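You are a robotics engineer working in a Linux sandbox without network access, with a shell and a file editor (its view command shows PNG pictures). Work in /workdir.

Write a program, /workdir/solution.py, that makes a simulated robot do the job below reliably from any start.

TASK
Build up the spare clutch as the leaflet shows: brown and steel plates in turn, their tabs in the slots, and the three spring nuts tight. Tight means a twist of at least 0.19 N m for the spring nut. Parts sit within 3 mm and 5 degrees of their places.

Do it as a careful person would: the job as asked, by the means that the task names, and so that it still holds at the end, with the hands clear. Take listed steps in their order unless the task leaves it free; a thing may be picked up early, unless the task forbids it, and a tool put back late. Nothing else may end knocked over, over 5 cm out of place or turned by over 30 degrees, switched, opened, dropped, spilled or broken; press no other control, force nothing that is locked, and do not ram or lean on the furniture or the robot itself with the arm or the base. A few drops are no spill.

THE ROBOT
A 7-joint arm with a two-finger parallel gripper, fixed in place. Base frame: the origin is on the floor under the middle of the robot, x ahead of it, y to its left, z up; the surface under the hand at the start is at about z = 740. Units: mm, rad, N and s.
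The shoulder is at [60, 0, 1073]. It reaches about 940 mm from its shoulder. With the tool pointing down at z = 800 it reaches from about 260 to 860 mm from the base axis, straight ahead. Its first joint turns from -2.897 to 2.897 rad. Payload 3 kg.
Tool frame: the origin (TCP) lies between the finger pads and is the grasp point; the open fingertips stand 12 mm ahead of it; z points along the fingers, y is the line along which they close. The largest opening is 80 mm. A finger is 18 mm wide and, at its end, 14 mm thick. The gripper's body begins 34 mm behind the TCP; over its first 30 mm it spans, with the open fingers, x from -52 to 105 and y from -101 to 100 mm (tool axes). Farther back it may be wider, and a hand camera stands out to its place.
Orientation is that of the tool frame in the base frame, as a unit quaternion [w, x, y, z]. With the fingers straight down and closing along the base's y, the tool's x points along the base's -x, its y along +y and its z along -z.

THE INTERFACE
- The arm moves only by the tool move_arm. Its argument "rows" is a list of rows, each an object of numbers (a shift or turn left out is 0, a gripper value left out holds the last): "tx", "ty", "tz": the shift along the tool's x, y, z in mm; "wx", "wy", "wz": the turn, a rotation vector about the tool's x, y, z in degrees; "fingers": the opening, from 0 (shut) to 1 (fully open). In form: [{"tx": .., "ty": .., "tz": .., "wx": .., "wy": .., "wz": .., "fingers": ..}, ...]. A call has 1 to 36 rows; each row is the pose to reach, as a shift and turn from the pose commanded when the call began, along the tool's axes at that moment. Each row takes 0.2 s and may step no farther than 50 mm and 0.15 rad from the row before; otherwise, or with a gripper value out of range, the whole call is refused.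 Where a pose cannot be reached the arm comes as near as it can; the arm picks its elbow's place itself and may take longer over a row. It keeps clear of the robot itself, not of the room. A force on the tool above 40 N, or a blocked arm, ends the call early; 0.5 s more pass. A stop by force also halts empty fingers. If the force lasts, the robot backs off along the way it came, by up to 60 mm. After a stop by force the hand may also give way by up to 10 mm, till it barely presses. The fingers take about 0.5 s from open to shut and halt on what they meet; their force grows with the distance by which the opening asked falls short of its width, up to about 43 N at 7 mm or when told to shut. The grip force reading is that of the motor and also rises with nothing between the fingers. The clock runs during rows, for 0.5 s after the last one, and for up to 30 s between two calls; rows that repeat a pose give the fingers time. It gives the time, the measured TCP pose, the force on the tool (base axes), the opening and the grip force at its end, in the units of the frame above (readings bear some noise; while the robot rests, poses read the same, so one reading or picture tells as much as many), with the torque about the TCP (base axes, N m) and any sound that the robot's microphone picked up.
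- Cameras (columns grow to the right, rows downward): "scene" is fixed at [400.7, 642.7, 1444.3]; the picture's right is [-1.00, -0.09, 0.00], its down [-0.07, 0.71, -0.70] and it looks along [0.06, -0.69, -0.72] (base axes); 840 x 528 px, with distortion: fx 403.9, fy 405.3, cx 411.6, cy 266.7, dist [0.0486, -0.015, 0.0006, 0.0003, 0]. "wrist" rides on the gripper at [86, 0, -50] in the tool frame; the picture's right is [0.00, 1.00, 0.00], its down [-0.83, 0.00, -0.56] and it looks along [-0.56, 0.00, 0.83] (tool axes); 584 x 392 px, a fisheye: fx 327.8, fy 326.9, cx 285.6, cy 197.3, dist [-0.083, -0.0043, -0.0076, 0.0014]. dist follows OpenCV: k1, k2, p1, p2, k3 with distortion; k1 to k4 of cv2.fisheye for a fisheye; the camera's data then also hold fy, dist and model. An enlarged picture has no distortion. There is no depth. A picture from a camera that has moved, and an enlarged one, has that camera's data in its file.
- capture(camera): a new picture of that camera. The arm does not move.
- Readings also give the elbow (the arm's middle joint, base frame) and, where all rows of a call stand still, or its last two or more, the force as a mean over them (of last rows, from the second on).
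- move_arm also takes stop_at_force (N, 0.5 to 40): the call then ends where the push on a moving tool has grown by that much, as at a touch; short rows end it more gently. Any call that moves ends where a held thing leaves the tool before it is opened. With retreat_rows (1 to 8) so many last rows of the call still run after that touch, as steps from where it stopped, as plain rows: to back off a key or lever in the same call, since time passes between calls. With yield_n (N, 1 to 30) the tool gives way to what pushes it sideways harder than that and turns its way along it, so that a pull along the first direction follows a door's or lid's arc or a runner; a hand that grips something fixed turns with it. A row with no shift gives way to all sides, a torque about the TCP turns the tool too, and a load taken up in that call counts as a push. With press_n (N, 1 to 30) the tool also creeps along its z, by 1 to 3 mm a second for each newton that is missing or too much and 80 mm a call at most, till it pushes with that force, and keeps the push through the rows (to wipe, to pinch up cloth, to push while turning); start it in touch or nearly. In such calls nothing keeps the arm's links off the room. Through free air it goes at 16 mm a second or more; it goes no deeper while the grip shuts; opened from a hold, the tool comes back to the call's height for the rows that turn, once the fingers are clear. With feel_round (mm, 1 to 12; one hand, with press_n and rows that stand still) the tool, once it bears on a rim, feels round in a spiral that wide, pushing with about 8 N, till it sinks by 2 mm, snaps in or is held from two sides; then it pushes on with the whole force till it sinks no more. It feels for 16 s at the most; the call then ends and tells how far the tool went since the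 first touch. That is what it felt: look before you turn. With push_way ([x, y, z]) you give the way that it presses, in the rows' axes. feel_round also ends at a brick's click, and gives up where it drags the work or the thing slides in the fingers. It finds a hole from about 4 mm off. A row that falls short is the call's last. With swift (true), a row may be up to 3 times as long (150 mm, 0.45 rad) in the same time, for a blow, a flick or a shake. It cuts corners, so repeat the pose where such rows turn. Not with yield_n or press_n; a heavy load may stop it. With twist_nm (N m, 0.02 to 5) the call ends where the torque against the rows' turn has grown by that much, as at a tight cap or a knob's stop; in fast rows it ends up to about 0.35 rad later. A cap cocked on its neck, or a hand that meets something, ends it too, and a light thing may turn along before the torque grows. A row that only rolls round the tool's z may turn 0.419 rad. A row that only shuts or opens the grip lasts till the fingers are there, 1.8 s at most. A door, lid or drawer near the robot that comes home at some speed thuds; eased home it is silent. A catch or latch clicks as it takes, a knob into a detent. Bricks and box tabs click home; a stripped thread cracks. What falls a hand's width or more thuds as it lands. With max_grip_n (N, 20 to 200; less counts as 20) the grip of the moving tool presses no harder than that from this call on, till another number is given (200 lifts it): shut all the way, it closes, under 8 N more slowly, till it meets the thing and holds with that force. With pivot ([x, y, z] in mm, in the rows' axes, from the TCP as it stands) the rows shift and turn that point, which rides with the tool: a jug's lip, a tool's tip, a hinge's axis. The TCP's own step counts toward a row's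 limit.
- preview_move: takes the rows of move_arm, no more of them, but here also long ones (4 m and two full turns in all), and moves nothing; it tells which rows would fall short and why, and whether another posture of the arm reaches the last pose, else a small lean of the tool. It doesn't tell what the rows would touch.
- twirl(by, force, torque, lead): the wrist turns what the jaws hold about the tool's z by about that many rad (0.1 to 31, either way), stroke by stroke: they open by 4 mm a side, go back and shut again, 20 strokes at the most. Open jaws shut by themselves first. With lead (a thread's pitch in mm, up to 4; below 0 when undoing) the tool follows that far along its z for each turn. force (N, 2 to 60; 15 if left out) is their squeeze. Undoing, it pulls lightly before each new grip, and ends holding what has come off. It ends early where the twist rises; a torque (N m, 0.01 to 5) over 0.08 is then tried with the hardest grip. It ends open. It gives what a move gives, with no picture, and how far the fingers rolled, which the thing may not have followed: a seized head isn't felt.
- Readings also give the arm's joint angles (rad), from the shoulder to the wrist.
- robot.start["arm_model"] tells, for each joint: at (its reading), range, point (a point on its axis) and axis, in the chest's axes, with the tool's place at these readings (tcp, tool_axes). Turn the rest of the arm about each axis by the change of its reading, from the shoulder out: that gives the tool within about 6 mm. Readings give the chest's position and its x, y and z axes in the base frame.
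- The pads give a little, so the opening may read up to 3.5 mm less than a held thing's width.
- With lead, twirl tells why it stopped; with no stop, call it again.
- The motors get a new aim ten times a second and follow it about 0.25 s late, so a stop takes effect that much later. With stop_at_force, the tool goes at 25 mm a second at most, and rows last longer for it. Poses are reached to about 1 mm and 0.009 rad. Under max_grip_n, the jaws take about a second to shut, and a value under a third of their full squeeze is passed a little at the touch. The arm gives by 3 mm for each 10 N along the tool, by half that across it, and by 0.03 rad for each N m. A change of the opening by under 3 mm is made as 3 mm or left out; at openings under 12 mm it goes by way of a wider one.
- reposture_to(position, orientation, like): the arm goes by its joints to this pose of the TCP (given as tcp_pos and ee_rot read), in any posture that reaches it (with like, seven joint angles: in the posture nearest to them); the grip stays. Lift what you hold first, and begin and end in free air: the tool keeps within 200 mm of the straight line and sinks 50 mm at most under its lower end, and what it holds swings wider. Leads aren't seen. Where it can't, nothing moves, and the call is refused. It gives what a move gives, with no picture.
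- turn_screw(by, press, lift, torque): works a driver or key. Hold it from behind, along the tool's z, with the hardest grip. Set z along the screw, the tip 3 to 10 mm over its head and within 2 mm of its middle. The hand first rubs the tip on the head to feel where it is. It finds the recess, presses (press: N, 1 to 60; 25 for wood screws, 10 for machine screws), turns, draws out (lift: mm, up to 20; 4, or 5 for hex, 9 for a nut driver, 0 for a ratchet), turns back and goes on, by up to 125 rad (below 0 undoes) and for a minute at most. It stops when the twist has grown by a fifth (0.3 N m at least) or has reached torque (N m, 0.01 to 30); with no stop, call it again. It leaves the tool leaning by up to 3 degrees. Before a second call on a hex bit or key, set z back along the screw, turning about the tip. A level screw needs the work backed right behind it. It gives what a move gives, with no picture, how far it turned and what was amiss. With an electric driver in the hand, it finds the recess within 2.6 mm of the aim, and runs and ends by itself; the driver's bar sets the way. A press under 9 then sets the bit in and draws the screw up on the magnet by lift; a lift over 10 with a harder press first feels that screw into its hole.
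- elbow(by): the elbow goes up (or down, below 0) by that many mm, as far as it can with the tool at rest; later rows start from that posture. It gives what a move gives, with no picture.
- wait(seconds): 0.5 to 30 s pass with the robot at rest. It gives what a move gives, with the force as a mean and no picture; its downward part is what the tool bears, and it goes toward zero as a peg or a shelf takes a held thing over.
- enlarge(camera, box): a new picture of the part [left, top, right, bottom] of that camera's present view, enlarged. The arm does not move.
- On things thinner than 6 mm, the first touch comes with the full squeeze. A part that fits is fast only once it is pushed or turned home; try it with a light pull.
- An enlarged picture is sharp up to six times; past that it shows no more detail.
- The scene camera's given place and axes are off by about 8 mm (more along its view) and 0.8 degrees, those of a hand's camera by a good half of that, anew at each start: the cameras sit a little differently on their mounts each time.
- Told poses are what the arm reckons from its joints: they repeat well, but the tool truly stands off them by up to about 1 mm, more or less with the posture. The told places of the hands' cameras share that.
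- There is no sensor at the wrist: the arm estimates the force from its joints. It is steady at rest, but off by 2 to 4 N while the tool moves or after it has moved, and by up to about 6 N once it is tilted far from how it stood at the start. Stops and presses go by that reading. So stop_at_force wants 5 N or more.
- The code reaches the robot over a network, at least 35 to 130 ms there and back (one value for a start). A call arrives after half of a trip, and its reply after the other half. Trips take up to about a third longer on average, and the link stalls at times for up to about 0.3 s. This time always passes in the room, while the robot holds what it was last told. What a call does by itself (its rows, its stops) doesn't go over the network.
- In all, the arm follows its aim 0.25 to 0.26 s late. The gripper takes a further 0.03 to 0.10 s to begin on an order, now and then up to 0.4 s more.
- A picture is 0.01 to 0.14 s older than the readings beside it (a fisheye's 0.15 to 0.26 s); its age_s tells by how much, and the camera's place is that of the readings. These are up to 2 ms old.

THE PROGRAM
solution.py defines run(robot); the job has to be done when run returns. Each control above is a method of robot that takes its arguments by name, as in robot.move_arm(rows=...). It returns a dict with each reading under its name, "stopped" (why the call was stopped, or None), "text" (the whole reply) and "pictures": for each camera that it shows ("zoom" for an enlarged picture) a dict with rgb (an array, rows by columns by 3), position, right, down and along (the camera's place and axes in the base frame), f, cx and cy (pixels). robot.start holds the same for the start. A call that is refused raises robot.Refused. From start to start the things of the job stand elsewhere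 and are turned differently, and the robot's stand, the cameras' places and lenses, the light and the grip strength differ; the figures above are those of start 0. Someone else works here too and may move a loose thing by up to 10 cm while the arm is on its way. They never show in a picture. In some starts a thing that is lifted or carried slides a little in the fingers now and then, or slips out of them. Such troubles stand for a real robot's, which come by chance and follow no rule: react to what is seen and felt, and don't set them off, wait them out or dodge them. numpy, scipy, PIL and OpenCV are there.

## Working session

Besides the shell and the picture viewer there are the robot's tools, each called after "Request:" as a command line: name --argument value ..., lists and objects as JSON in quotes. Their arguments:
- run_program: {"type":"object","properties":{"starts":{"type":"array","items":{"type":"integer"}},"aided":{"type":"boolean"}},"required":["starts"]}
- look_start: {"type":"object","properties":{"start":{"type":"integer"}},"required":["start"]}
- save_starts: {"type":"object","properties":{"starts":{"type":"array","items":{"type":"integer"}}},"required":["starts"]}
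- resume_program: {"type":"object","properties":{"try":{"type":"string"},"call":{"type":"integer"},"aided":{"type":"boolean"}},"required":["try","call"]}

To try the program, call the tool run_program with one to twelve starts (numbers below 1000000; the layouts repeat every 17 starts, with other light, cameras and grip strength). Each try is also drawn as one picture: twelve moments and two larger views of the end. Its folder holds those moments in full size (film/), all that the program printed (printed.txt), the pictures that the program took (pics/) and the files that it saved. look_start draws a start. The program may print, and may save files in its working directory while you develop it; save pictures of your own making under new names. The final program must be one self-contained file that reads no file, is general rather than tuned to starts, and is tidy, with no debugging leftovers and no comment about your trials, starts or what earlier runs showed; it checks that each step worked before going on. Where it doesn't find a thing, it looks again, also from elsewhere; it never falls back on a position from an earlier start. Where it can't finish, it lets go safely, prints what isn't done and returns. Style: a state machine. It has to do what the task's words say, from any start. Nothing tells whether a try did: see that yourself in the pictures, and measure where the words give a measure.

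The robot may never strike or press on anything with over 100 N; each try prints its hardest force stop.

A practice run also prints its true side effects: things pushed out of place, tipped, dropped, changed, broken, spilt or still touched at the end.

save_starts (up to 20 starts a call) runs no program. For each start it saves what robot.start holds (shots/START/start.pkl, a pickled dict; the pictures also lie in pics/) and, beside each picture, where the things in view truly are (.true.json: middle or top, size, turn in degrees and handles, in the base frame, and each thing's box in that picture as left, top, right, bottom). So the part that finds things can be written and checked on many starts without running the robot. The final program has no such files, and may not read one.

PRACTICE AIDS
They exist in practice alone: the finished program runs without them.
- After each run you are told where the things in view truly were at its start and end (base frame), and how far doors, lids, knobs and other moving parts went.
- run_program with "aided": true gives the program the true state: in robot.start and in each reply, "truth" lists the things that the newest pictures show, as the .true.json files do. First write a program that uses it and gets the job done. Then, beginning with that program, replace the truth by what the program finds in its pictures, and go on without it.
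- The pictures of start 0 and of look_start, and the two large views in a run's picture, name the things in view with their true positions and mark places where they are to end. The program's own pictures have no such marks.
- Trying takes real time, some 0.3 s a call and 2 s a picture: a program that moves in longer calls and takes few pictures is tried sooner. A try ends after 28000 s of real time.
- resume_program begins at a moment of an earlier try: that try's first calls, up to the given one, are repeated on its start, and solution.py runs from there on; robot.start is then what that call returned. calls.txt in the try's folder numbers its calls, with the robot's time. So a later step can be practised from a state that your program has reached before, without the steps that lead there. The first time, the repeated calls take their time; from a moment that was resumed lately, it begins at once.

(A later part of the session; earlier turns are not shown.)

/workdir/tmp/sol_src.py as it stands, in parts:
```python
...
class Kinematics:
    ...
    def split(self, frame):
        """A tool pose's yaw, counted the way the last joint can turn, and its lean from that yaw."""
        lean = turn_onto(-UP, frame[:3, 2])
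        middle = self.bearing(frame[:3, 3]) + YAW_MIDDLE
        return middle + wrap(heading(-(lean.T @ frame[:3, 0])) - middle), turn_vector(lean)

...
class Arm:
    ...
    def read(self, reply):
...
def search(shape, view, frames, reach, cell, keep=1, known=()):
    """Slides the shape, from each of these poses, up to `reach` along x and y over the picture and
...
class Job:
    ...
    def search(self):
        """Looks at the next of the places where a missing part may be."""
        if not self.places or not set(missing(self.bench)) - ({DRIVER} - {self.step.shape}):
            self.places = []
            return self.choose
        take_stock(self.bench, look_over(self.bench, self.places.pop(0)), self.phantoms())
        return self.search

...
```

```bash
cd /workdir; cat src/70_plan.py; cat mk.py build.py ed.py summ.py t23.py
```

```text
# ----------------------------------------------------------------------------------------------
# Choosing how to take a part and how to put it down
# ----------------------------------------------------------------------------------------------

RING_MIDDLE = (RING_INNER + RING_OUTER) / 2
STACK = 12.2
SPRING_FOOT = STACK + COVER_THICKNESS
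THREAD_START, NUT_SEAT = 40.0, SPRING_FOOT + 2 * SPRING_HALF

# The leaflet's steps: each part and its seat in the basket's frame.
STEPS = ([Thing(PUSHER, pose((BOSS_TOP + HEAD_HALF) * UP))]
         + [Thing(shape, pose(height * UP)) for shape, height in
            ((BROWN, -0.3), (STEEL, 2.5), (BROWN, 4.3), (STEEL, 7.3), (BROWN, 9.2), (COVER, STACK))]
         + [Thing(SPRING, pose(stud + (SPRING_FOOT + SPRING_HALF) * UP)) for stud in STUDS]
         + [Thing(NUT, pose(stud + THREAD_START * UP)) for stud in STUDS])

RINGS = (BROWN, STEEL)
GRIP_SYMMETRY = {BROWN: 60, STEEL: 60, COVER: 120, PUSHER: 15, SPRING: 15, NUT: 60, DRIVER: 4}
SEAT_SYMMETRY = {**GRIP_SYMMETRY, NUT: 15}
# The tilts at which a part comes to rest, and from how far off it falls into each.
RESTING_TILTS = {BROWN: {0: 27}, STEEL: {0: 27}, COVER: {0: 27}, PUSHER: {46: 27, 90: 27, 180: 27},
                 SPRING: {0: 27, 90: 27}, NUT: {0: 48, 105: 27, 180: 27}}
ROOM_COST = {-1: math.inf, 0: 6.0, 1: 3.0, 2: 1.2, 4: 0.3, 8: 0.0, 16: 0.0}
HANDLE_WIDTH = 31.8     # between that across the handle's flats and that across its corners
HANDLE_GRIP = 92.0      # where along the nut driver it is held for use
RELEASE = 8.0           # by how much the fingers open to let go
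NUDGE = 32              # how far a part that cannot be gripped is pushed


class Grip:
    """A way to take a part: the tool's pose in the part's frame, the part's width between the pads, the
    opening with which to come, and how awkward all that is."""

    def __init__(self, tool, width, opening, cost):
        self.tool, self.width, self.opening, self.cost = tool, width, opening, cost
        self.slant = angle_between(tool[:3, 2], -UP)


def pinches_flange(tool):
    """Whether pads at this pose in the nut's frame would close on its flange rather than its flats."""
    chord = np.outer(np.linspace(-7, 7, 15), np.cross(tool[:3, 1], UP))
    x, _, z = apply(inverse(tool), np.vstack([chord, chord + FLANGE_TOP * UP])).T
    return bool(((abs(x) < 10.2) & (z < FINGERTIP + 1.2)).any())


def grip_places(shape):
    """Where a part can be taken: a frame on it with y along the closing line, the part's width there,
    the angles at which the hand may stand about that line, and how awkward the place is."""
    if shape in RINGS:
        return [(pose(polar(RING_MIDDLE, 30 + aside), turn(z=30 + aside + side)), RING_OUTER - RING_INNER,
                 range(-20, 21, 10), abs(aside) / 10) for aside in (0, -10, 10) for side in (90, -90)]
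    if shape is COVER:
        return [(pose(12.5 * UP, turn(z=spin)), 2 * KNOB_RADIUS, range(-40, 41, 10), 0.0) for spin in range(0, 120, 15)]
    if shape is DRIVER:
        return [(pose((HANDLE_GRIP - down) * UP), HANDLE_WIDTH, (slant, -slant), (slant - 40) / 4 + min(abs(down), 9))
                for down in (0, -9, 12, 24, 32) for slant in (41, 48, 57, 70, 90)]
    all_round, (bottom, top) = range(-180, 180, 10), {PUSHER: (STEM_END, HEAD_HALF), NUT: (0, NUT_TOP),
                                                      SPRING: (-SPRING_HALF, SPRING_HALF)}[shape]
    places = [(pose((top + bottom) / 2 * UP, turn(x=side)), top - bottom, range(0, GRIP_SYMMETRY[shape], 15), 3.0)
              for side in (90, -90)]
    across = [slant for slant in all_round if 45 < abs(slant) < 135]
    if shape is NUT:
        places += [(pose(height * UP, turn(z=spin)), HEX_FLATS, range(-40, 41, 10) if spin else all_round, abs(spin) / 8 + cost)
                   for spin in (0, -12, 12, -24, 24) for height, cost in ((7.0, 0.0), (9.5, 2.0))]
        return places + [(pose(FLANGE_TOP / 2 * UP, turn(z=spin)), 2 * FLANGE_RADIUS, across if spin % 15 else all_round, 3.0)
                         for spin in range(0, 60, 5)]
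    radius, shift = (HEAD_RADIUS, 2.5) if shape is PUSHER else (SPRING_RADIUS, 4.5)
    return places + [(pose(height * UP, turn(z=spin)), 2 * radius, across if spin else all_round, cost)
                     for height, cost in ((0, 0.0), (shift, 1.5), (-shift, 1.5)) for spin in (0, 5, 10)]


@functools.cache
def grips_of(shape):
    """The grips on a part, for one of the turns about its axis that are alike."""
    offsets, depths = (0, -3, 3, -5.5, 5.5), {3.5: 0.0, 2.0: 0.8, 0.7: 5.0}
    if shape in RINGS:
        offsets, depths = (0,), {3.0: 0.0, 1.5: 2.0, -0.7: 6.0, -1.3: 10.0}
    elif shape is DRIVER:
        offsets, depths = (0,), {FINGERTIP: 0.0, FINGERTIP - 3: 2.0, 4.0: 12.0}
    grips = []
    for frame, width, slants, cost in grip_places(shape):
        for slant, offset, depth in itertools.product(slants, offsets, depths):
            tool = frame @ pose(rotation=hand_rotation(0, slant)) @ pose((-offset, 0, depth - FINGERTIP))
            if width != HEX_FLATS or not pinches_flange(tool):
                grips += [Grip(tool, width, width + spare, cost + extra + abs(offset) / 6 + depths[depth])
                          for spare, extra in ((14.0, 0.0), (8.0, 1.5))]
    return grips


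def spins(frame, step):
    return [frame @ pose(rotation=turn(z=spin)) for spin in range(0, 360, step)]


def posture_cost(bench, tool):
    """Least for a hand that points down, with the wrist in the middle of its range."""
    pitch, roll = math.degrees(math.atan2(tool[2, 0], -tool[2, 2])), math.degrees(math.asin(np.clip(tool[2, 1], -1, 1)))
    if not (-36 < pitch < 52 and abs(roll) < 26):
        return math.inf
    swing = wrap(heading(tool[:3, 1]) - 90 - bench.bearing(tool[:3, 3]) - YAW_MIDDLE / 2)
    return abs(pitch) / 25 + abs(roll) / 10 + abs(swing) / 150


def cheapest(options, further, feasible=lambda option: True):
    """Of pairs of a cost and an option, the feasible one that costs least with its further cost."""
    best = (math.inf, None)
    for cost, option in sorted(options, key=lambda pair: pair[0]):
        if cost >= best[0]:
            break
        cost += further(option)
        if cost < best[0] and feasible(option):
            best = (cost, option)
    return best


def plan_seating(bench, step, hold, width, near=None):
    """How to bring a part, held like this, to its seat, rather with the hand turned as in `near`: the
    cost, and the tool's pose at the seat with the height over it at which the part is let go."""
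    terrain, points = bench.terrain(), hand_points(width + RELEASE, width)
    options = []
    for seat in spins(bench.basket.frame @ step.frame, SEAT_SYMMETRY[step.shape]):
        tool = seat @ inverse(hold)
        cost = posture_cost(bench, tool) + (0.0 if near is None else min(3.0, angle_between(tool[:3, 1], near[:3, 1]) / 5))
        if cost < math.inf:
            drop = max(0.0, terrain.lift(apply(tool, points)) + 1.0)
            if drop < (28.0 if step.shape in RINGS else 2.5):
                options.append((cost + drop / 4, (tool, drop)))

    def further(option):
        cost = ROOM_COST[terrain.room(apply(raised(*option), points))]
        if step.shape is PUSHER:
            tool = raised(option[0], 8)
            cost += 4 * (1 - terrain.in_sight(apply(tool, bench.eye.mount[:3, 3]), Thing(PUSHER, tool @ hold).skin(90)))
        return cost

    return cheapest(options, further, lambda option: bench.reaches(raised(*option), raised(option[0], 60)))


def plan_laying(hold, shape, below=math.inf):
    """How to lay a part, held like this, on level ground so that it comes to rest as nearly upright as
    can be: the cost, and the hand's pitch with the tool's height over the ground."""
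    part = apply(hold, shape.edges[:, :3])
    options = []
    for pitch in (0, -10, 10, -20, 20, -31, 30, 40, 47):
        upward = np.array([math.sin(math.radians(pitch)), 0.0, -math.cos(math.radians(pitch))])
        tilt = angle_between(hold[:3, 2], upward)
        tilt = min(tilt, 180 - tilt) if shape is SPRING else tilt
        height = max(-(part @ upward).min(), 1.5 - (HAND_CORNERS @ upward).min())
        drop = height + (part @ upward).min()
        options += [(rest / 3 + (5 * abs(tilt - rest) + 27 * drop) / span + abs(pitch) / 40, (pitch, height))
                    for rest, span in RESTING_TILTS[shape].items()
                    if rest < below and abs(tilt - rest) < span and drop < span / 5.5]
    return min(options, key=lambda pair: pair[0], default=(math.inf, None))


def plan_pick(bench, part, grips, sequel, *without):
    """The best of these grips on a part as it lies and the tool's pose for it, or None. The grips come
    as pairs with a further cost; `sequel` gives the cost of what is to follow with a grip."""
    beside, around = bench.terrain(part, *without), bench.terrain(*without)
    sequel = functools.cache(sequel)
    options = []
    for frame, (cost, grip) in itertools.product(spins(part.frame, GRIP_SYMMETRY[part.shape]), grips):
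        tool = frame @ grip.tool
        if tool[2, 2] < -0.55:
            options.append((cost + grip.cost + posture_cost(bench, tool), (grip, tool)))

    def further(option):
        grip, tool = option
        room = around.room(apply(tool, hand_points(grip.opening)))
        room = room if room < 0 else min(room, beside.room(apply(tool, hand_points(grip.width))))
        return math.inf if room < 0 else ROOM_COST[room] + sequel(grip)

    return cheapest(options, further, lambda option: bench.reaches(option[1], raised(option[1], 45)))[1]


def plan_to_fit(bench, part, step, *without):
    grips = [(grip.slant / 20, grip) for grip in grips_of(part.shape) if grip.slant < 45]
    return plan_pick(bench, part, grips, lambda grip: plan_seating(bench, step, inverse(grip.tool), grip.width)[0], *without)


def plan_to_lay(bench, part, below=math.inf, *without):
    """A grip with which the part can be laid down again so that it rests at a tilt below this."""
    costs = ((plan_laying(inverse(grip.tool), part.shape, below)[0], grip) for grip in grips_of(part.shape))
    return plan_pick(bench, part, [pair for pair in costs if pair[0] < math.inf], lambda grip: 0.0, *without)


def parking_spots(bench, shape, margin):
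    """Level ground with this margin round the shape, and for a plate also the free pairs of rails."""
    terrain = bench.terrain()
    spots = terrain.level_spots(shape.radius + margin)
    spots = list(spots[bench.table.inset(spots) > shape.radius + 40])
    for board, seats in ((bench.plate_board, PLATE_SEATS), (bench.spring_board, SPRING_SEATS)):
        rails = [apply(board.frame, (x, y, RAIL_HEIGHT)) for x, y in seats if not is_small(shape)]
        spots += [spot for spot in rails if terrain.lift(spot + shape.skin[::7] * (1, 1, 0), 8) < 1.5]
    return spots


def plan_parking(bench):
    """The tool's pose at which to lay the held part on a free and handy spot."""
    arm, held, terrain = bench.arm, bench.held, bench.terrain()
    _, laying = plan_laying(held.frame, held.shape)
    pitch, height = laying or (0, max(FINGERTIP + 1.5, held.skin()[:, 2].max()))
    hand = hand_points(arm.gap + RELEASE)
    for margin in (60, 35, 10):
        options = []
        for spot, swing in itertools.product(parking_spots(bench, held.shape, margin), range(-90, 151, 30)):
            reach = flat_distance(spot, arm.kinematics.shoulder)
            if 280 < reach < 740:
                rotation = hand_rotation(bench.bearing(spot) + swing, pitch)
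                tool = pose(spot + height * UP - (rotation @ held.position) * (1, 1, 0), rotation)
                edge = max(0.0, 170 - bench.table.inset(spot))
                options.append((flat_distance(spot, arm.position) / 200 + abs(reach - 520) / 100 + abs(swing) / 150 + edge / 50, tool))
        _, tool = cheapest(options, lambda tool: 0.0 if terrain.room(apply(tool, hand), 0.3) >= 4 else math.inf,
                           lambda tool: bench.reaches(tool, raised(tool, 45)))
        if tool is not None:
            return tool
    raise Setback("there is no free spot for the %s" % held.shape.name)


def plan_nudge(bench, part):
    """How to push a part, with the fingers shut, to where there is more room for them: the tool's first
    and last pose, or None."""
    terrain, hand, body = bench.terrain(part), hand_points(0.0), part.skin(3)
    tips = hand[hand[:, 2] > 0]
    options = []
    for way, swing, pitch in itertools.product(range(0, 360, 30), range(-90, 181, 30), (0, -18, 18, -33, 36)):
        push, rotation = polar(1.0, way), hand_rotation(bench.bearing(part.position) + swing, pitch)
        behind = ((body - part.position) @ push).min() - (tips @ rotation.T @ push).max() - 3
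        tool = pose(part.position + behind * push, rotation)
        goal = part.position + NUDGE * push
        crowding = terrain.height(goal + np.array([polar(25, a) for a in range(0, 360, 45)]), 8) > body[:, 2].min() + 2
        inward = flat_distance(goal, bench.arm.kinematics.shoulder) - flat_distance(part.position, bench.arm.kinematics.shoulder)
        if bench.table.inset(goal) > 80 and all(terrain.lift(body + k * push) < terrain.lift(body) + 1.5 for k in range(4, NUDGE, 4)):
            options.append((crowding.sum() + inward / 15 + abs(pitch) / 25 + abs(swing) / 150, [tool, push]))

    def further(option):
        tool, push = option
        lift = max(terrain.lift(apply(shifted(tool, k * push), hand), 1) for k in range(0, NUDGE + 4, 6))
        option[0] = tool = raised(tool, lift + 1.0)
        overlap = body[:, 2].max() - apply(tool, tips)[:, 2].min()
        return 6.0 / overlap if overlap > 2.5 and bench.terrain().room(apply(tool, hand)) >= 1 else math.inf

    _, best = cheapest(options, further, lambda option: bench.reaches(option[0], raised(option[0], 45)))
    return best and (best[0], shifted(best[0], (NUDGE + 3) * best[1]))


def lies_on(upper, lower):
    """Whether one thing lies over another, so that the other cannot be lifted straight up."""
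    if flat_distance(upper.position, lower.position) > upper.shape.radius + lower.shape.radius:
        return False
    above, below = upper.skin(3), lower.skin(3)
    distances, nearest = spatial.cKDTree(above[:, :2]).query(below[:, :2], distance_upper_bound=0.8)
    shared = np.isfinite(distances)
    return shared.sum() > 12 and np.mean(above[nearest[shared], 2] - below[shared, 2]) > 0


# python3 mk.py [RUN STATE [to]] [+extra.py] : dev build, resuming at a logged state
import sys,pickle,base64,glob,build
a=[x for x in sys.argv[1:] if x[0]!='+']; src=build.source()
if a:
    d=sorted(glob.glob(f'runs/{a[0]}*'))[-1]; L=pickle.load(open(d+'/log.pkl','rb')); st=L['states'][int(a[1])]
    src+='import base64\nRESUME = pickle.loads(base64.b64decode(%r))\n'%base64.b64encode(pickle.dumps(dict(state=st,start=L['start'],to=a[2] if len(a)>2 else None))).decode()
    print('resume',d.split('/')[-1],'call',st['call'],st['state'])
for x in sys.argv[1:]:
    if x[0]=='+': src+='\n'+open(x[1:]).read()
open('solution.py','w').write(src); compile(src,'solution.py','exec'); print(src.count('\n'),'lines')
import sys,glob,re
def source(upto='99'):
    return ''.join(open(f).read() for f in sorted(glob.glob('/workdir/src/*.py')) if f.split('/')[-1][:2]<=upto)
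def load(upto='99'):
    import types
    m=types.ModuleType('sol'); sys.modules['sol']=m; src=source(upto); open('/workdir/tmp/sol_src.py','w').write(src)
    exec(compile(src,'/workdir/tmp/sol_src.py','exec'),m.__dict__); return m
def final():
    src=''.join(l for l in source('94').splitlines(True) if not l.rstrip().endswith('# DEV'))
    return src.replace('        Job(robot).run()','    Job(robot).run()').rstrip()+'\n'
if __name__=='__main__':
    if sys.argv[1:]==['final']: src=final()
    else:
        src=source(sys.argv[1] if len(sys.argv)>1 else '99')
        for f in sys.argv[2:]: src+='\n\n'+open(f).read()
    open('/workdir/solution.py','w').write(src); compile(src,'solution.py','exec'); print(len(src.split('\n')),'lines')
def sub(f,a,b,n=1):
    p='/workdir/src/'+f.split('/')[-1]; s=open(p).read(); assert s.count(a)>=1,(f,a); assert n!=1 or s.count(a)==1,(f,a,s.count(a)); open(p,'w').write(s.replace(a,b))
def swap(f,start,end,new):
    p='/workdir/src/'+f.split('/')[-1]; s=open(p).read(); a=s.index(start); b=s.index(end,a+1) if end else len(s); open(p,'w').write(s[:a]+new+s[b:])
import sys,glob,re
for d in sorted(glob.glob(f'/workdir/runs/{sys.argv[1]}*'),key=lambda d:int(d.split('start')[-1])):
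    L=open(d+'/printed.txt').read().split('\n'); n=int(d.split('start')[-1])
    print('==',d.split('/')[-1],'layout',n%17,'|',[l for l in L if l.strip()][-1][:70])
    st=''; last=None
    for l in L:
        if l.startswith('['): st=l
        hit=l.startswith('Setback') or '!!' in l or 'Error' in l
        if 'moved in hand' in l:
            v=[float(x) for x in re.findall(r'-?\d+\.\d*',l)]
            hit=max(map(abs,v[:3]))>1.6 or max(map(abs,v[3:6]))>4
        if 'seated short' in l: hit=float(l.split()[3])>0.8
        if 'check off' in l: hit=float(l.split()[2])>1.5 or float(l.split()[4])>3.5
        if re.search(r'#\d+ ',l): hit=float(re.search(r' q (\S+)',l).group(1))<0.5
        if hit and l!=last: print('   ',' '.join(st.split()[:6]),'|',l.strip()[:125]); last=l
from show import *
import sys
L=load_log(sys.argv[1]); a,b=int(sys.argv[2]),int(sys.argv[3])
off=L['states'][0]['call']
for i,(n,kw,r) in enumerate(L['calls']):
    c=i+1+off
    if a<=c<=b and 'tcp_pos' in r:
        w,x,y,z=r['ee_rot']; R=S.Rotation.from_quat([x,y,z,w]).as_matrix()
        extra=[l for l in r['text'].split('\n') if 'reach' in l or 'stopp' in l or 'sound' in l or 'short' in l]
        print(c,n,len(kw.get('rows',[])),{k:v for k,v in kw.items() if k!='rows'},np.round(r['tcp_pos'],1),'z',R[:,2].round(2),'yaw %.0f'%S.heading(-R[:,0]),'F',r['force'],'T',r['torque'],'gap',r['finger_gap'],r['grasp_force'],'J',np.round(r['joint angles'],2),extra if len(sys.argv)>4 else '')
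```

```bash
cd /workdir; ls runs | tail -15; awk '/^\[99\]/,/^\[112\]/' runs/044_start104/printed.txt | cut -c1-170 | head -120
```

```text
039_start35
040_start35
041_start35
042_start35
043_start35
044_start104
044_start105
044_start106
044_start107
044_start108
044_start109
044_start112
044_start113
044_start114
044_start116
[99] pick_to_fit step 11 call 415 t 1000 cpu 151
    #98 pregrasp nut v129 q 0.79 [590.2 188.9 748.7] tilt 0.1 yaw 19.6 
   grip nut gap 9.2 of 10.0 slant 0 tilt 1 short 0.2
[100] fit step 11 call 421 t 1015 cpu 151
      to seat: off 215.81 askew 53.57 drop 0.0 entry 7.7
    #99 held nut v130 q 0.64 [628.5 393.4 854.2] tilt 6.9 yaw 72.9 
      moved in hand [ 1.36 -0.06  0.51] [0.  7.2 0. ] gap 9.2
    #100 basket basket v131 q 0.73 [624.2 416.3 783.3] tilt 0.1 yaw 133.1 
      to seat: off 23.27 askew 6.92 drop 0.0 entry 7.7
    #101 held nut v132 q 0.66 [628.8 394.4 830.8] tilt 0.9 yaw 72.9 
      moved in hand [ 0.41 -0.03 -0.22] [0.  0.9 0.1] gap 9.2
      to seat: off 0.55 askew 0.91 drop 0.0 entry 7.7
      seated short by 6.3 [-1.2  0.2 -0.2] True
Setback: the nut caught on its way to its seat.
[101] recover step 11 call 428 t 1025 cpu 152
[102] fit step 11 call 430 t 1028 cpu 152
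      to seat: off 15.93 askew 15.31 drop 0.0 entry 7.7
    #102 held nut v133 q 0.67 [629.1 394.5 854.5] tilt 0.2 yaw 57.7 
      moved in hand [ 0.46 -0.02 -0.3 ] [0.1 0.1 0.1] gap 9.2
    #103 basket basket v134 q 0.76 [624.2 416.5 783.2] tilt 0.1 yaw 133.2 
      to seat: off 23.24 askew 0.55 drop 0.0 entry 7.7
    #104 held nut v135 q 0.65 [628.5 394.7 831.4] tilt 0.0 yaw 58.0 
      moved in hand [ 0.44 -0.05 -0.35] [-0.1  0.   0.2] gap 9.2
      to seat: off 0.46 askew 0.14 drop 0.0 entry 7.7
      seated short by 7.1 [-0.8  1.2  0.4] True
Setback: the nut caught on its way to its seat.
[103] recover step 11 call 437 t 1036 cpu 153
[104] fit step 11 call 439 t 1039 cpu 153
      to seat: off 16.25 askew 0.42 drop 0.0 entry 7.7
    #105 held nut v136 q 0.68 [628.4 394.4 854.6] tilt 0.2 yaw 58.0 
      moved in hand [ 0.73  0.05 -0.49] [0.1 0.2 0. ] gap 9.2
    #106 basket basket v137 q 0.75 [624.4 416.5 783.4] tilt 0.1 yaw 133.2 
      to seat: off 23.02 askew 0.30 drop 0.0 entry 7.7
    #107 held nut v138 q 0.63 [629.3 394.8 831.2] tilt 0.3 yaw 58.0 
      moved in hand [ 0.35 -0.06 -0.3 ] [0. 0. 0.] gap 9.2
      to seat: off 0.20 askew 0.35 drop 0.0 entry 7.7
      seated short by 6.3 [-1.2  0.8  0.6] True
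Setback: the nut caught on its way to its seat.
[105] recover step 11 call 446 t 1048 cpu 154
[106] fit step 11 call 448 t 1051 cpu 154
      to seat: off 15.44 askew 15.35 drop 0.0 entry 7.7
    #108 held nut v139 q 0.70 [629.  394.6 855.4] tilt 0.3 yaw 42.9 
      moved in hand [ 0.67  0.02 -0.46] [-0.   0.  -0.1] gap 9.2
    #109 basket basket v140 q 0.72 [624.3 416.3 783.4] tilt 0.0 yaw 133.2 
      to seat: off 23.90 askew 0.44 drop 0.0 entry 7.7
    #110 held nut v141 q 0.69 [628.3 394.2 831.2] tilt 0.2 yaw 42.8 
      moved in hand [ 0.48 -0.07 -0.39] [-0.1 -0.   0.2] gap 9.2
      to seat: off 0.71 askew 0.45 drop 0.0 entry 7.7
      seated short by 6.7 [-0.4  1.5 -0.9] True
Setback: the nut caught on its way to its seat.
[107] recover step 11 call 455 t 1060 cpu 155
[108] park step 11 call 457 t 1062 cpu 155
    #111 held nut v142 q 0.66 [498.9 298.2 769.6] tilt 1.4 yaw 34.0 
      moved in hand [ 0.49 -0.01 -0.34] [-0.1  0.2  0.1] gap 9.2
[109] inspect step 11 call 463 t 1074 cpu 155
    #112 inspect nut v144 q 0.71 [500.7 299.5 739.8] tilt 0.8 yaw 33.2 
[110] plan_part step 11 call 467 t 1081 cpu 157
[111] pick_to_fit step 11 call 467 t 1081 cpu 158
    #113 pregrasp nut v145 q 0.85 [500.7 299.8 739.6] tilt 0.5 yaw 33.3 
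   grip nut gap 9.2 of 10.0 slant 0 tilt 1 short -0.5
[112] fit step 11 call 473 t 1097 cpu 158
```

```bash
cd /workdir; awk '/^\[127\]/,/^\[142\]/' runs/044_start113/printed.txt | cut -c1-170 | head -120; cat show.py
```

```text
[127] plan_part step 12 call 544 t 1227 cpu 168
[128] pick_to_fit step 12 call 544 t 1227 cpu 182
    #121 pregrasp nut v159 q 0.87 [ 772.9 -461.2  740.2] tilt 0.1 yaw 9.5 
   grip nut gap 9.2 of 10.0 slant 30 tilt 30 short 0.0
[129] fit step 12 call 550 t 1254 cpu 182
      to seat: off 449.27 askew 27.07 drop 0.0 entry 7.7
    #122 held nut v160 q 0.74 [604.3 -50.1 854.2] tilt 0.9 yaw 36.1 
      moved in hand [-1.58 -0.3   1.1 ] [ 0.6  0.  -0.2] gap 9.2
    #123 basket basket v161 q 0.66 [580.3 -48.3 784. ] tilt 0.0 yaw 81.5 
      to seat: off 22.93 askew 0.97 drop 0.0 entry 7.7
    #124 held nut v162 q 0.72 [603.5 -51.  831.2] tilt 0.3 yaw 36.4 
      moved in hand [-1.36 -0.02  1.36] [0.2 0.1 0.1] gap 9.2
      to seat: off 0.32 askew 0.34 drop 0.0 entry 7.7
      seated short by 6.2 [-1.1 -1.2 -1.5] True
Setback: the nut caught on its way to its seat.
[130] recover step 12 call 557 t 1266 cpu 183
[131] fit step 12 call 559 t 1268 cpu 183
      to seat: off 15.38 askew 15.44 drop 0.0 entry 7.7
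    #125 held nut v163 q 0.72 [603.5 -50.9 855. ] tilt 0.7 yaw 21.5 
      moved in hand [-1.11 -0.03  1.27] [ 0.3  0.2 -0. ] gap 9.2
    #126 basket basket v164 q 0.66 [580.2 -48.3 784.1] tilt 0.0 yaw 81.5 
      to seat: off 23.50 askew 0.74 drop 0.0 entry 7.7
    #127 held nut v165 q 0.69 [603.6 -51.4 831.3] tilt 0.2 yaw 21.2 
      moved in hand [-1.12 -0.04  1.09] [0.1 0.1 0.1] gap 9.2
      to seat: off 0.28 askew 0.35 drop 0.0 entry 7.7
      seated short by 4.8 [-3.   0.5  2.9] True
Setback: the nut caught on its way to its seat.
[132] recover step 12 call 566 t 1277 cpu 184
[133] fit step 12 call 568 t 1280 cpu 184
      to seat: off 15.78 askew 0.13 drop 0.0 entry 7.7
    #128 held nut v166 q 0.72 [603.8 -51.4 854.2] tilt 0.9 yaw 21.2 
      moved in hand [-1.36  0.07  1.27] [0.2 0.8 0.2] gap 9.2
    #129 basket basket v167 q 0.63 [580.1 -48.4 783.9] tilt 0.1 yaw 81.4 
      to seat: off 23.01 askew 0.92 drop 0.0 entry 7.7
    #130 held nut v168 q 0.66 [602.9 -51.1 832.1] tilt 0.3 yaw 21.3 
      moved in hand [-1.1   0.03  1.11] [0.  0.  0.3] gap 9.2
      to seat: off 0.98 askew 0.30 drop 0.0 entry 7.7
      seated short by 4.9 [-2.2  0.2  3.5] True
Setback: the nut caught on its way to its seat.
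[134] recover step 12 call 575 t 1288 cpu 184
[135] fit step 12 call 577 t 1290 cpu 184
      to seat: off 15.49 askew 0.22 drop 0.0 entry 7.7
    #131 held nut v169 q 0.69 [603.1 -51.3 854.6] tilt 1.0 yaw 21.1 
      moved in hand [-0.99  0.02  0.97] [-0.3  0.9  0.4] gap 9.2
    #132 basket basket v170 q 0.65 [580.4 -48.2 783.8] tilt 0.0 yaw 81.6 
      to seat: off 23.35 askew 1.07 drop 0.0 entry 7.7
    #133 held nut v171 q 0.69 [603.8 -51.6 831.1] tilt 0.5 yaw 21.4 
      moved in hand [-0.99 -0.01  0.97] [0.1 0.1 0.1] gap 9.2
      to seat: off 0.54 askew 0.48 drop 0.0 entry 7.7
      seated short by 0.4 [ 0.2 -0.5 -1.3] True
[136] check step 12 call 586 t 1302 cpu 185
    #134 basket basket v172 q 0.74 [580.5 -47.7 783.9] tilt 0.0 yaw 81.6 
    #135 check nut v173 q 0.72 [602.2 -51.  824. ] tilt 0.4 yaw 130.6 
      check off 0.14 askew 0.38 [-0.09  0.06  0.08]
[138] screw step 13 call 589 t 1305 cpu 186
    #136 basket basket v174 q 0.80 [580.3 -47.8 783.9] tilt 0.1 yaw 81.5 
    #137 nut nut v175 q 0.79 [602.1 -51.  823.9] tilt 0.2 yaw 131.4 
      nut at [ 0.02 -0.04 40.  ] yaw 11.4
[140] screw step 13 call 610 t 1356 cpu 187
    #138 basket basket v176 q 0.80 [580.2 -48.2 783.8] tilt 0.0 yaw 81.6 
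    #139 nut nut v177 q 0.81 [602.1 -51.1 820.9] tilt 0.3 yaw 132.6 
      nut at [ 0.24 -0.04 37.13] yaw 12.6
[142] screw step 13 call 631 t 1406 cpu 188
# python3 show.py RUN COLS SIZE fit#... | vN ; draws logged fits
from dev import *
import sys
def load_log(run):
    f=sorted(glob.glob(f'/workdir/runs/{run}*/log.pkl'))[-1]; return pickle.load(open(f,'rb'))
def view(L,i):
    d=L['views'][i]; v=S.View(dict(d['lens'],rgb=cv2.imdecode(d['jpg'],1)[...,::-1]),d['camera'],d['tool'],d['gap'],d['cast']); v.number=i; return v
SHAPES={x.name:x for x in list(S.LOOKS)+[S.BASKET,S.LEAFLET,S.PLATE_BOARD,S.SPRING_BOARD]}
def bench_at(L,k):
    st=L['states'][k]; b=S.Bench.__new__(S.Bench); un=lambda t: t and S.Thing(SHAPES[t[0]],t[1])
    b.arm=S.Arm.__new__(S.Arm); b.arm.kinematics=S.Kinematics(L['start']); b.arm.read(st['reply'])
    b.reaches,b.bearing=b.arm.kinematics.reaches,b.arm.kinematics.bearing
    b.eye=S.Eye.__new__(S.Eye); b.eye.arm=b.arm; b.eye.mount,b.eye.cast,b.eye.lens,b.eye.size=st['mount'],st['cast'],st['lens'],st['size']
    b.table=S.Table(*st['table']); b.basket,b.leaflet,b.plate_board,b.spring_board=map(un,st['fixed'])
    b.loose,b.fitted,b.held,b.held_width=list(map(un,st['loose'])),list(map(un,st['fitted'])),un(st['held']),st['held_width']
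    part=st['part'] and next((t for t in b.loose if np.allclose(t.frame,st['part'][1])),un(st['part']))
    return b,part
def label(im,t): cv2.putText(im,t,(5,int(im.shape[0]*.06)),0,im.shape[0]/700,(0,255,255),max(1,im.shape[0]//350)); return im
if __name__=='__main__':
    L=load_log(sys.argv[1]); ims=[]
    for a in sys.argv[4:]:
        if a[0]=='v':
            r=[int(x) for x in a[1:].split('-')]
            ims+=[label(bgr(view(L,i)),'v%d'%i) for i in range(r[0],r[-1]+1)]; continue
        tag,nums,name,frame,q,pts=L['fits'][int(a)]
        for i,P in zip(nums,pts):
            v=view(L,i); im=bgr(v)
            for p in v.project(P): cv2.circle(im,(int(p[0]*8),int(p[1]*8)),9,(0,255,255),-1,cv2.LINE_AA,3)
            ims.append(label(im,'#%s %s v%d q%.2f'%(a,tag,i,q)))
    mont(ims,'tmp/m.png',int(sys.argv[2]),int(sys.argv[3]),gain=False)
```

```bash
cd /workdir; cat > tmp/nuts.py <<'EOF'
import glob,re,sys
for d in sorted(glob.glob('runs/044*'))+sorted(glob.glob('runs/03[0-4]*')):
    try: L=open(d+'/printed.txt').read().split('\n')
    except: continue
    cur=None; out=[]
    for i,l in enumerate(L):
        if 'grip nut' in l or 'grip spring' in l or 'grip pusher' in l: g=' '.join(l.split()[1:2]+l.split()[6:8]); 
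        m=re.search(r'held (nut|pusher) ',l)
        if m and i+1<len(L) and 'moved in hand' in L[i+1]:
            v=[float(x) for x in re.findall(r'-?\d+\.\d*',L[i+1])]
            out.append('(%5.2f %5.2f)'%(v[0],v[2])); cur=m.group(1)
        if 'seated short' in l:
            if cur==sys.argv[1]: print(d.split('/')[-1],g,' '.join(out),l.split()[3])
            out=[];cur=None
        if l.startswith('['): out=[]
EOF
python3 tmp/nuts.py nut; sed -n 1,60p src/30_shapes.py | head -5; grep -n "NUT\b\|FLANGE\|STUD" src/30_shapes.py
```

```text
044_start104 nut slant 10 (-0.92  0.41) (-0.82  0.60) 0.5
044_start104 nut slant 0 ( 1.36  0.51) ( 0.41 -0.22) 6.3
044_start104 nut slant 0 ( 0.46 -0.30) ( 0.44 -0.35) 7.1
044_start104 nut slant 0 ( 0.73 -0.49) ( 0.35 -0.30) 6.3
044_start104 nut slant 0 ( 0.67 -0.46) ( 0.48 -0.39) 6.7
044_start104 nut slant 0 (-0.55  0.77) (-0.67  0.48) 0.2
044_start104 nut slant 0 (-0.28  0.37) (-0.56  0.41) 0.2
044_start105 nut slant 0 (-1.10  0.65) (-0.92  0.72) 0.3
044_start105 nut slant 0 (-0.99  0.37) (-0.86  0.61) 0.1
044_start105 nut slant 0 (-1.06  0.86) (-1.01  0.77) 0.7
044_start106 nut slant 0 (-0.61  0.33) (-0.10  0.14) -0.2
044_start106 nut slant 0 (-0.71  0.10) (-1.20  0.77) -0.1
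044_start106 nut slant 0 (-1.33  1.00) (-0.17  0.33) (-0.84  0.55) -0.2
044_start107 nut slant 0 (-1.15  0.96) (-0.62  0.57) 0.3
044_start107 nut slant 0 (-0.68  0.67) (-0.66  0.54) 0.2
044_start107 nut slant 0 (-0.60 -0.12) (-0.32  0.27) 0.2
044_start108 nut slant 0 (-0.75  0.45) (-0.64  0.50) (-0.63  0.52) 0.4
044_start108 nut slant 0 (-1.05  0.56) (-0.77  0.66) 0.4
044_start108 nut slant 0 (-0.31  0.55) (-0.38  0.35) 0.1
044_start109 nut slant 0 (-1.29  0.58) (-0.80  0.69) 0.1
044_start109 nut slant 0 (-0.41  0.36) (-0.83  0.56) 0.3
044_start109 nut slant 0 (-0.63  0.59) (-0.72  0.51) 0.2
044_start112 nut slant 10 (-0.96  0.74) (-1.04  0.81) 0.2
044_start112 nut slant 0 (-1.10  0.58) (-0.72  0.56) 0.5
044_start112 nut slant 0 (-1.23  0.70) (-0.52  0.52) 0.2
044_start113 nut slant 0 (-0.25  0.07) (-0.36  0.26) 0.1
044_start113 nut slant 0 (-0.91  0.61) (-0.90  0.72) -0.1
044_start113 nut slant 30 (-1.58  1.10) (-1.36  1.36) 6.2
044_start113 nut slant 30 (-1.11  1.27) (-1.12  1.09) 4.8
044_start113 nut slant 30 (-1.36  1.27) (-1.10  1.11) 4.9
044_start113 nut slant 30 (-0.99  0.97) (-0.99  0.97) 0.4
044_start114 nut slant 0 (-1.07  0.74) (-1.10  0.76) 0.4
044_start114 nut slant 0 (-1.27  0.68) (-1.17  0.86) 0.5
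044_start114 nut slant 0 (-1.24  0.50) (-0.90  0.65) 0.6
# ----------------------------------------------------------------------------------------------
# The shapes of the things, as the edges that a camera sees of them
# ----------------------------------------------------------------------------------------------

SKIN_STEP = 0.65
152:STUD_ANGLES = (30.0, 150.0, 270.0)
153:STUDS = [polar(22.0, angle) for angle in STUD_ANGLES]
154:STUD_SHOULDER, STUD_TOP = 30.5, 46.0
178:    for x, y, _ in STUDS:
179:        thickness = np.where(z < STUD_SHOULDER, 3.8, 2.8)
180:        inside |= (z > -1) & (z < STUD_TOP - 0.1) & (np.hypot(points[..., 0] - x, points[..., 1] - y) < thickness)
189:    + [arc(radius, z, 14, stud) for stud in STUDS for radius, z in ((2.0, STUD_TOP), (4.0, STUD_SHOULDER), (4.0, 0))],
191:    [(x, y, radius, bottom, top) for x, y, _ in STUDS
192:     for radius, bottom, top in ((4.0, 1, STUD_SHOULDER - 1), (3.0, STUD_SHOULDER + 3, STUD_TOP - 2))],
235:    for x, y, _ in STUDS:
245:    + [arc(4.5, z, 24, stud) for stud in STUDS for z in (0, COVER_THICKNESS)],
252:FLANGE_RADIUS, FLANGE_TOP, HEX_RADIUS, HEX_FLATS, NUT_TOP, NUT_BORE = 8.5, 1.5, 5.8, 10.0, 11.0, 3.3
269:    flange = (r < FLANGE_RADIUS - 0.1) & (z < FLANGE_TOP - 0.1)
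284:NUT = Shape(
286:    [arc(FLANGE_RADIUS, 0, 32), arc(FLANGE_RADIUS, FLANGE_TOP, 32), arc(NUT_BORE, NUT_TOP, 18), arc(NUT_BORE, 0, 18),
288:               line(polar(HEX_RADIUS, 0, FLANGE_TOP), polar(HEX_RADIUS, 60, FLANGE_TOP), 3),
289:               line(polar(HEX_RADIUS, 0, FLANGE_TOP), polar(HEX_RADIUS, 0, NUT_TOP), 6)], 6)],
```

```bash
cd /workdir; python3 tmp/nuts.py pusher; sed -i 's/held (nut|pusher) /held (nut|pusher|spring) /' tmp/nuts.py; python3 tmp/nuts.py spring; sed -n 250,300p src/30_shapes.py; python3 show.py 044_start104 3 500 101 104 114 >/dev/null
```

```text
044_start104 pusher slant 30 ( 0.05  0.33) (-0.17  0.13) 2.2
044_start105 pusher slant 20 (-0.62  0.26) 0.4
044_start106 pusher slant 0 (-0.17 -0.08) (-0.09  0.02) -0.4
044_start107 pusher slant 40 (-0.11 -0.13) (-0.08  0.06) 0.7
044_start108 pusher slant 0 (-0.31  0.31) (-0.37  0.33) -0.4
044_start109 pusher slant 0 (-0.12 -0.12) ( 0.07 -0.08) ( 0.08 -0.06) -0.2
044_start112 pusher slant 0 (-0.50  0.33) (-0.30  0.23) -0.3
044_start113 pusher slant 0 (-0.63  0.34) (-0.42  0.32) -0.2
044_start114 pusher slant 0 (-0.72  0.12) (-0.57  0.36) -0.2
044_start116 pusher slant 0 (-0.63  0.28) (-0.34  0.23) 0.1
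044_start104 spring slant 0 (-0.71  0.55) (-0.48  0.34) 0.0
044_start104 spring slant 0 (-0.79  0.68) (-0.70  0.44) -0.1
044_start104 spring slant 0 (-0.50  0.22) (-0.40  0.26) -0.1
044_start105 spring slant 0 (-1.53  0.41) (-1.14  0.81) 0.6
044_start105 spring slant 0 (-0.95  0.14) (-0.38  0.31) 0.0
044_start105 spring slant 0 (-1.43  0.69) (-1.11  0.85) -0.0
044_start106 spring slant 10 (-3.26  1.79) ( 0.04  0.01) 27.1
044_start106 spring slant 10 ( 2.00 -2.59) (-0.10  0.19) ( 0.04  0.00) 13.4
044_start106 spring slant 0 (-0.80  0.49) (-0.81  0.57) 0.1
044_start106 spring slant 0 (-1.57  0.79) (-1.22  0.93) 0.2
044_start107 spring slant 0 (-0.87  0.82) (-0.96  0.72) 0.4
044_start107 spring slant 0 (-0.32  0.59) (-0.44  0.36) 0.1
044_start107 spring slant 0 (-1.98  0.91) ( 0.17 -0.09) -0.5
044_start108 spring slant 0 (-0.66  0.77) (-0.82  0.57) -0.5
044_start108 spring slant 0 (-0.81  0.46) (-0.75  0.56) 0.0
044_start108 spring slant 0 (-1.95  3.03) (-0.14  0.12) -0.4
044_start109 spring slant 0 (-0.12  0.48) (-0.32  0.22) -0.1
044_start109 spring slant 30 (-1.80  1.54) (-0.18  0.08) -0.6
044_start109 spring slant 0 (-1.14  0.80) (-0.95  0.68) -0.2
044_start112 spring slant 0 (-1.05  0.23) (-0.65  0.46) 0.2
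044_start112 spring slant 0 (-1.28  2.98) (-0.11  0.11) -0.2
044_start112 spring slant 0 (-1.09  0.65) (-1.08  0.74) -0.2
044_start113 spring slant 0 (-1.04  1.21) (-1.19  0.86) 0.4
044_start113 spring slant 0 (-0.97  0.83) (-0.93  0.70) -0.0
044_start113 spring slant 10 (-1.44  0.68) (-1.09  0.84) 0.1
044_start114 spring slant 10 (-2.27  1.17) ( 0.03  0.01) -0.1
044_start114 spring slant 0 (-0.94  0.69) (-0.86  0.56) -0.2
044_start114 spring slant 0 (-0.94  0.46) (-1.09  0.68) 0.2
HEAD_RADIUS, HEAD_HALF, STEM_RADIUS, STEM_END = 8.0, 4.6, 3.0, -10.4
SPRING_RADIUS, SPRING_BORE, SPRING_HALF, WIRE_RADIUS = 7.5, 5.1, 9.0, 1.4
FLANGE_RADIUS, FLANGE_TOP, HEX_RADIUS, HEX_FLATS, NUT_TOP, NUT_BORE = 8.5, 1.5, 5.8, 10.0, 11.0, 3.3


def inside_pusher(points):
    r, _, z = cylindrical(points)
    head = (r < HEAD_RADIUS - 0.1) & (abs(z) < HEAD_HALF - 0.1) & (r + abs(z) < HEAD_RADIUS + HEAD_HALF - 1.1)
    return head | (r < STEM_RADIUS - 0.1) & (z < 0) & (z > STEM_END + 0.5)


def inside_spring(points):
    r, _, z = cylindrical(points)
    return (r < SPRING_RADIUS - 0.3) & (r > SPRING_BORE + 0.3) & (abs(z) < SPRING_HALF - 0.2)


def inside_nut(points):
    r, angle, z = cylindrical(points)
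    hexagon = r * np.cos(np.radians(30 - angle)) < HEX_FLATS / 2 - 0.1
    flange = (r < FLANGE_RADIUS - 0.1) & (z < FLANGE_TOP - 0.1)
    return (z > 0.1) & (z < NUT_TOP - 0.1) & (r > NUT_BORE + 0.1) & (hexagon | flange)


PUSHER = Shape(
    "pusher",
    [arc(radius, z, 28) for radius, z in ((HEAD_RADIUS - 1, HEAD_HALF), (HEAD_RADIUS, HEAD_HALF - 1),
                                          (HEAD_RADIUS, 0.5 - HEAD_HALF), (HEAD_RADIUS - 0.5, -HEAD_HALF))]
    + [arc(STEM_RADIUS, -HEAD_HALF, 14), arc(STEM_RADIUS, STEM_END + 1, 14), arc(STEM_RADIUS - 1, STEM_END, 14)],
    inside_pusher, [(0, 0, HEAD_RADIUS, -3.5, 3), (0, 0, STEM_RADIUS, STEM_END + 1, -HEAD_HALF)], depth=20.0)

SPRING = Coil(
    "spring", [arc(SPRING_RADIUS - WIRE_RADIUS, side * (SPRING_HALF - WIRE_RADIUS), 48) for side in (-1, 1)],
    inside_spring, [(0, 0, SPRING_RADIUS - 0.3, WIRE_RADIUS - SPRING_HALF, SPRING_HALF - WIRE_RADIUS)])

NUT = Shape(
    "nut",
    [arc(FLANGE_RADIUS, 0, 32), arc(FLANGE_RADIUS, FLANGE_TOP, 32), arc(NUT_BORE, NUT_TOP, 18), arc(NUT_BORE, 0, 18),
     repeated([line(polar(HEX_RADIUS, 0, NUT_TOP), polar(HEX_RADIUS, 60, NUT_TOP), 6),
               line(polar(HEX_RADIUS, 0, FLANGE_TOP), polar(HEX_RADIUS, 60, FLANGE_TOP), 3),
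               line(polar(HEX_RADIUS, 0, FLANGE_TOP), polar(HEX_RADIUS, 0, NUT_TOP), 6)], 6)],
    inside_nut, depth=20.0)

# The boards' frames: in the middle of the top face. Fittings are (x, y, half x, half y, height).
BOARD_HALF, BOARD_THICKNESS, RAIL_HEIGHT = 150.0, 9.0, 8.0
PLATE_SEATS = [(73, 73), (-73, -73), (-73, 73), (73, -73)]
SPRING_SEATS = [(75.5, 75), (-71.5, 75)]
PLATE_FITTINGS = [(x + side, y, 3, 49, RAIL_HEIGHT) for x, y in PLATE_SEATS for side in (-28, 28)]
SPRING_FITTINGS = ([(x + side, y, 3, 49, RAIL_HEIGHT) for x, y in SPRING_SEATS for side in (-28, 28)]
                   + [(-119.5, -25, 11.5, 11.5, 12)] + [(x, -25, 4, 4, 8) for x in (-59, -9, 41)]
                   + [(x, -72, 2.8, 2.8, 6) for x in (-119, -71, -23)])
```

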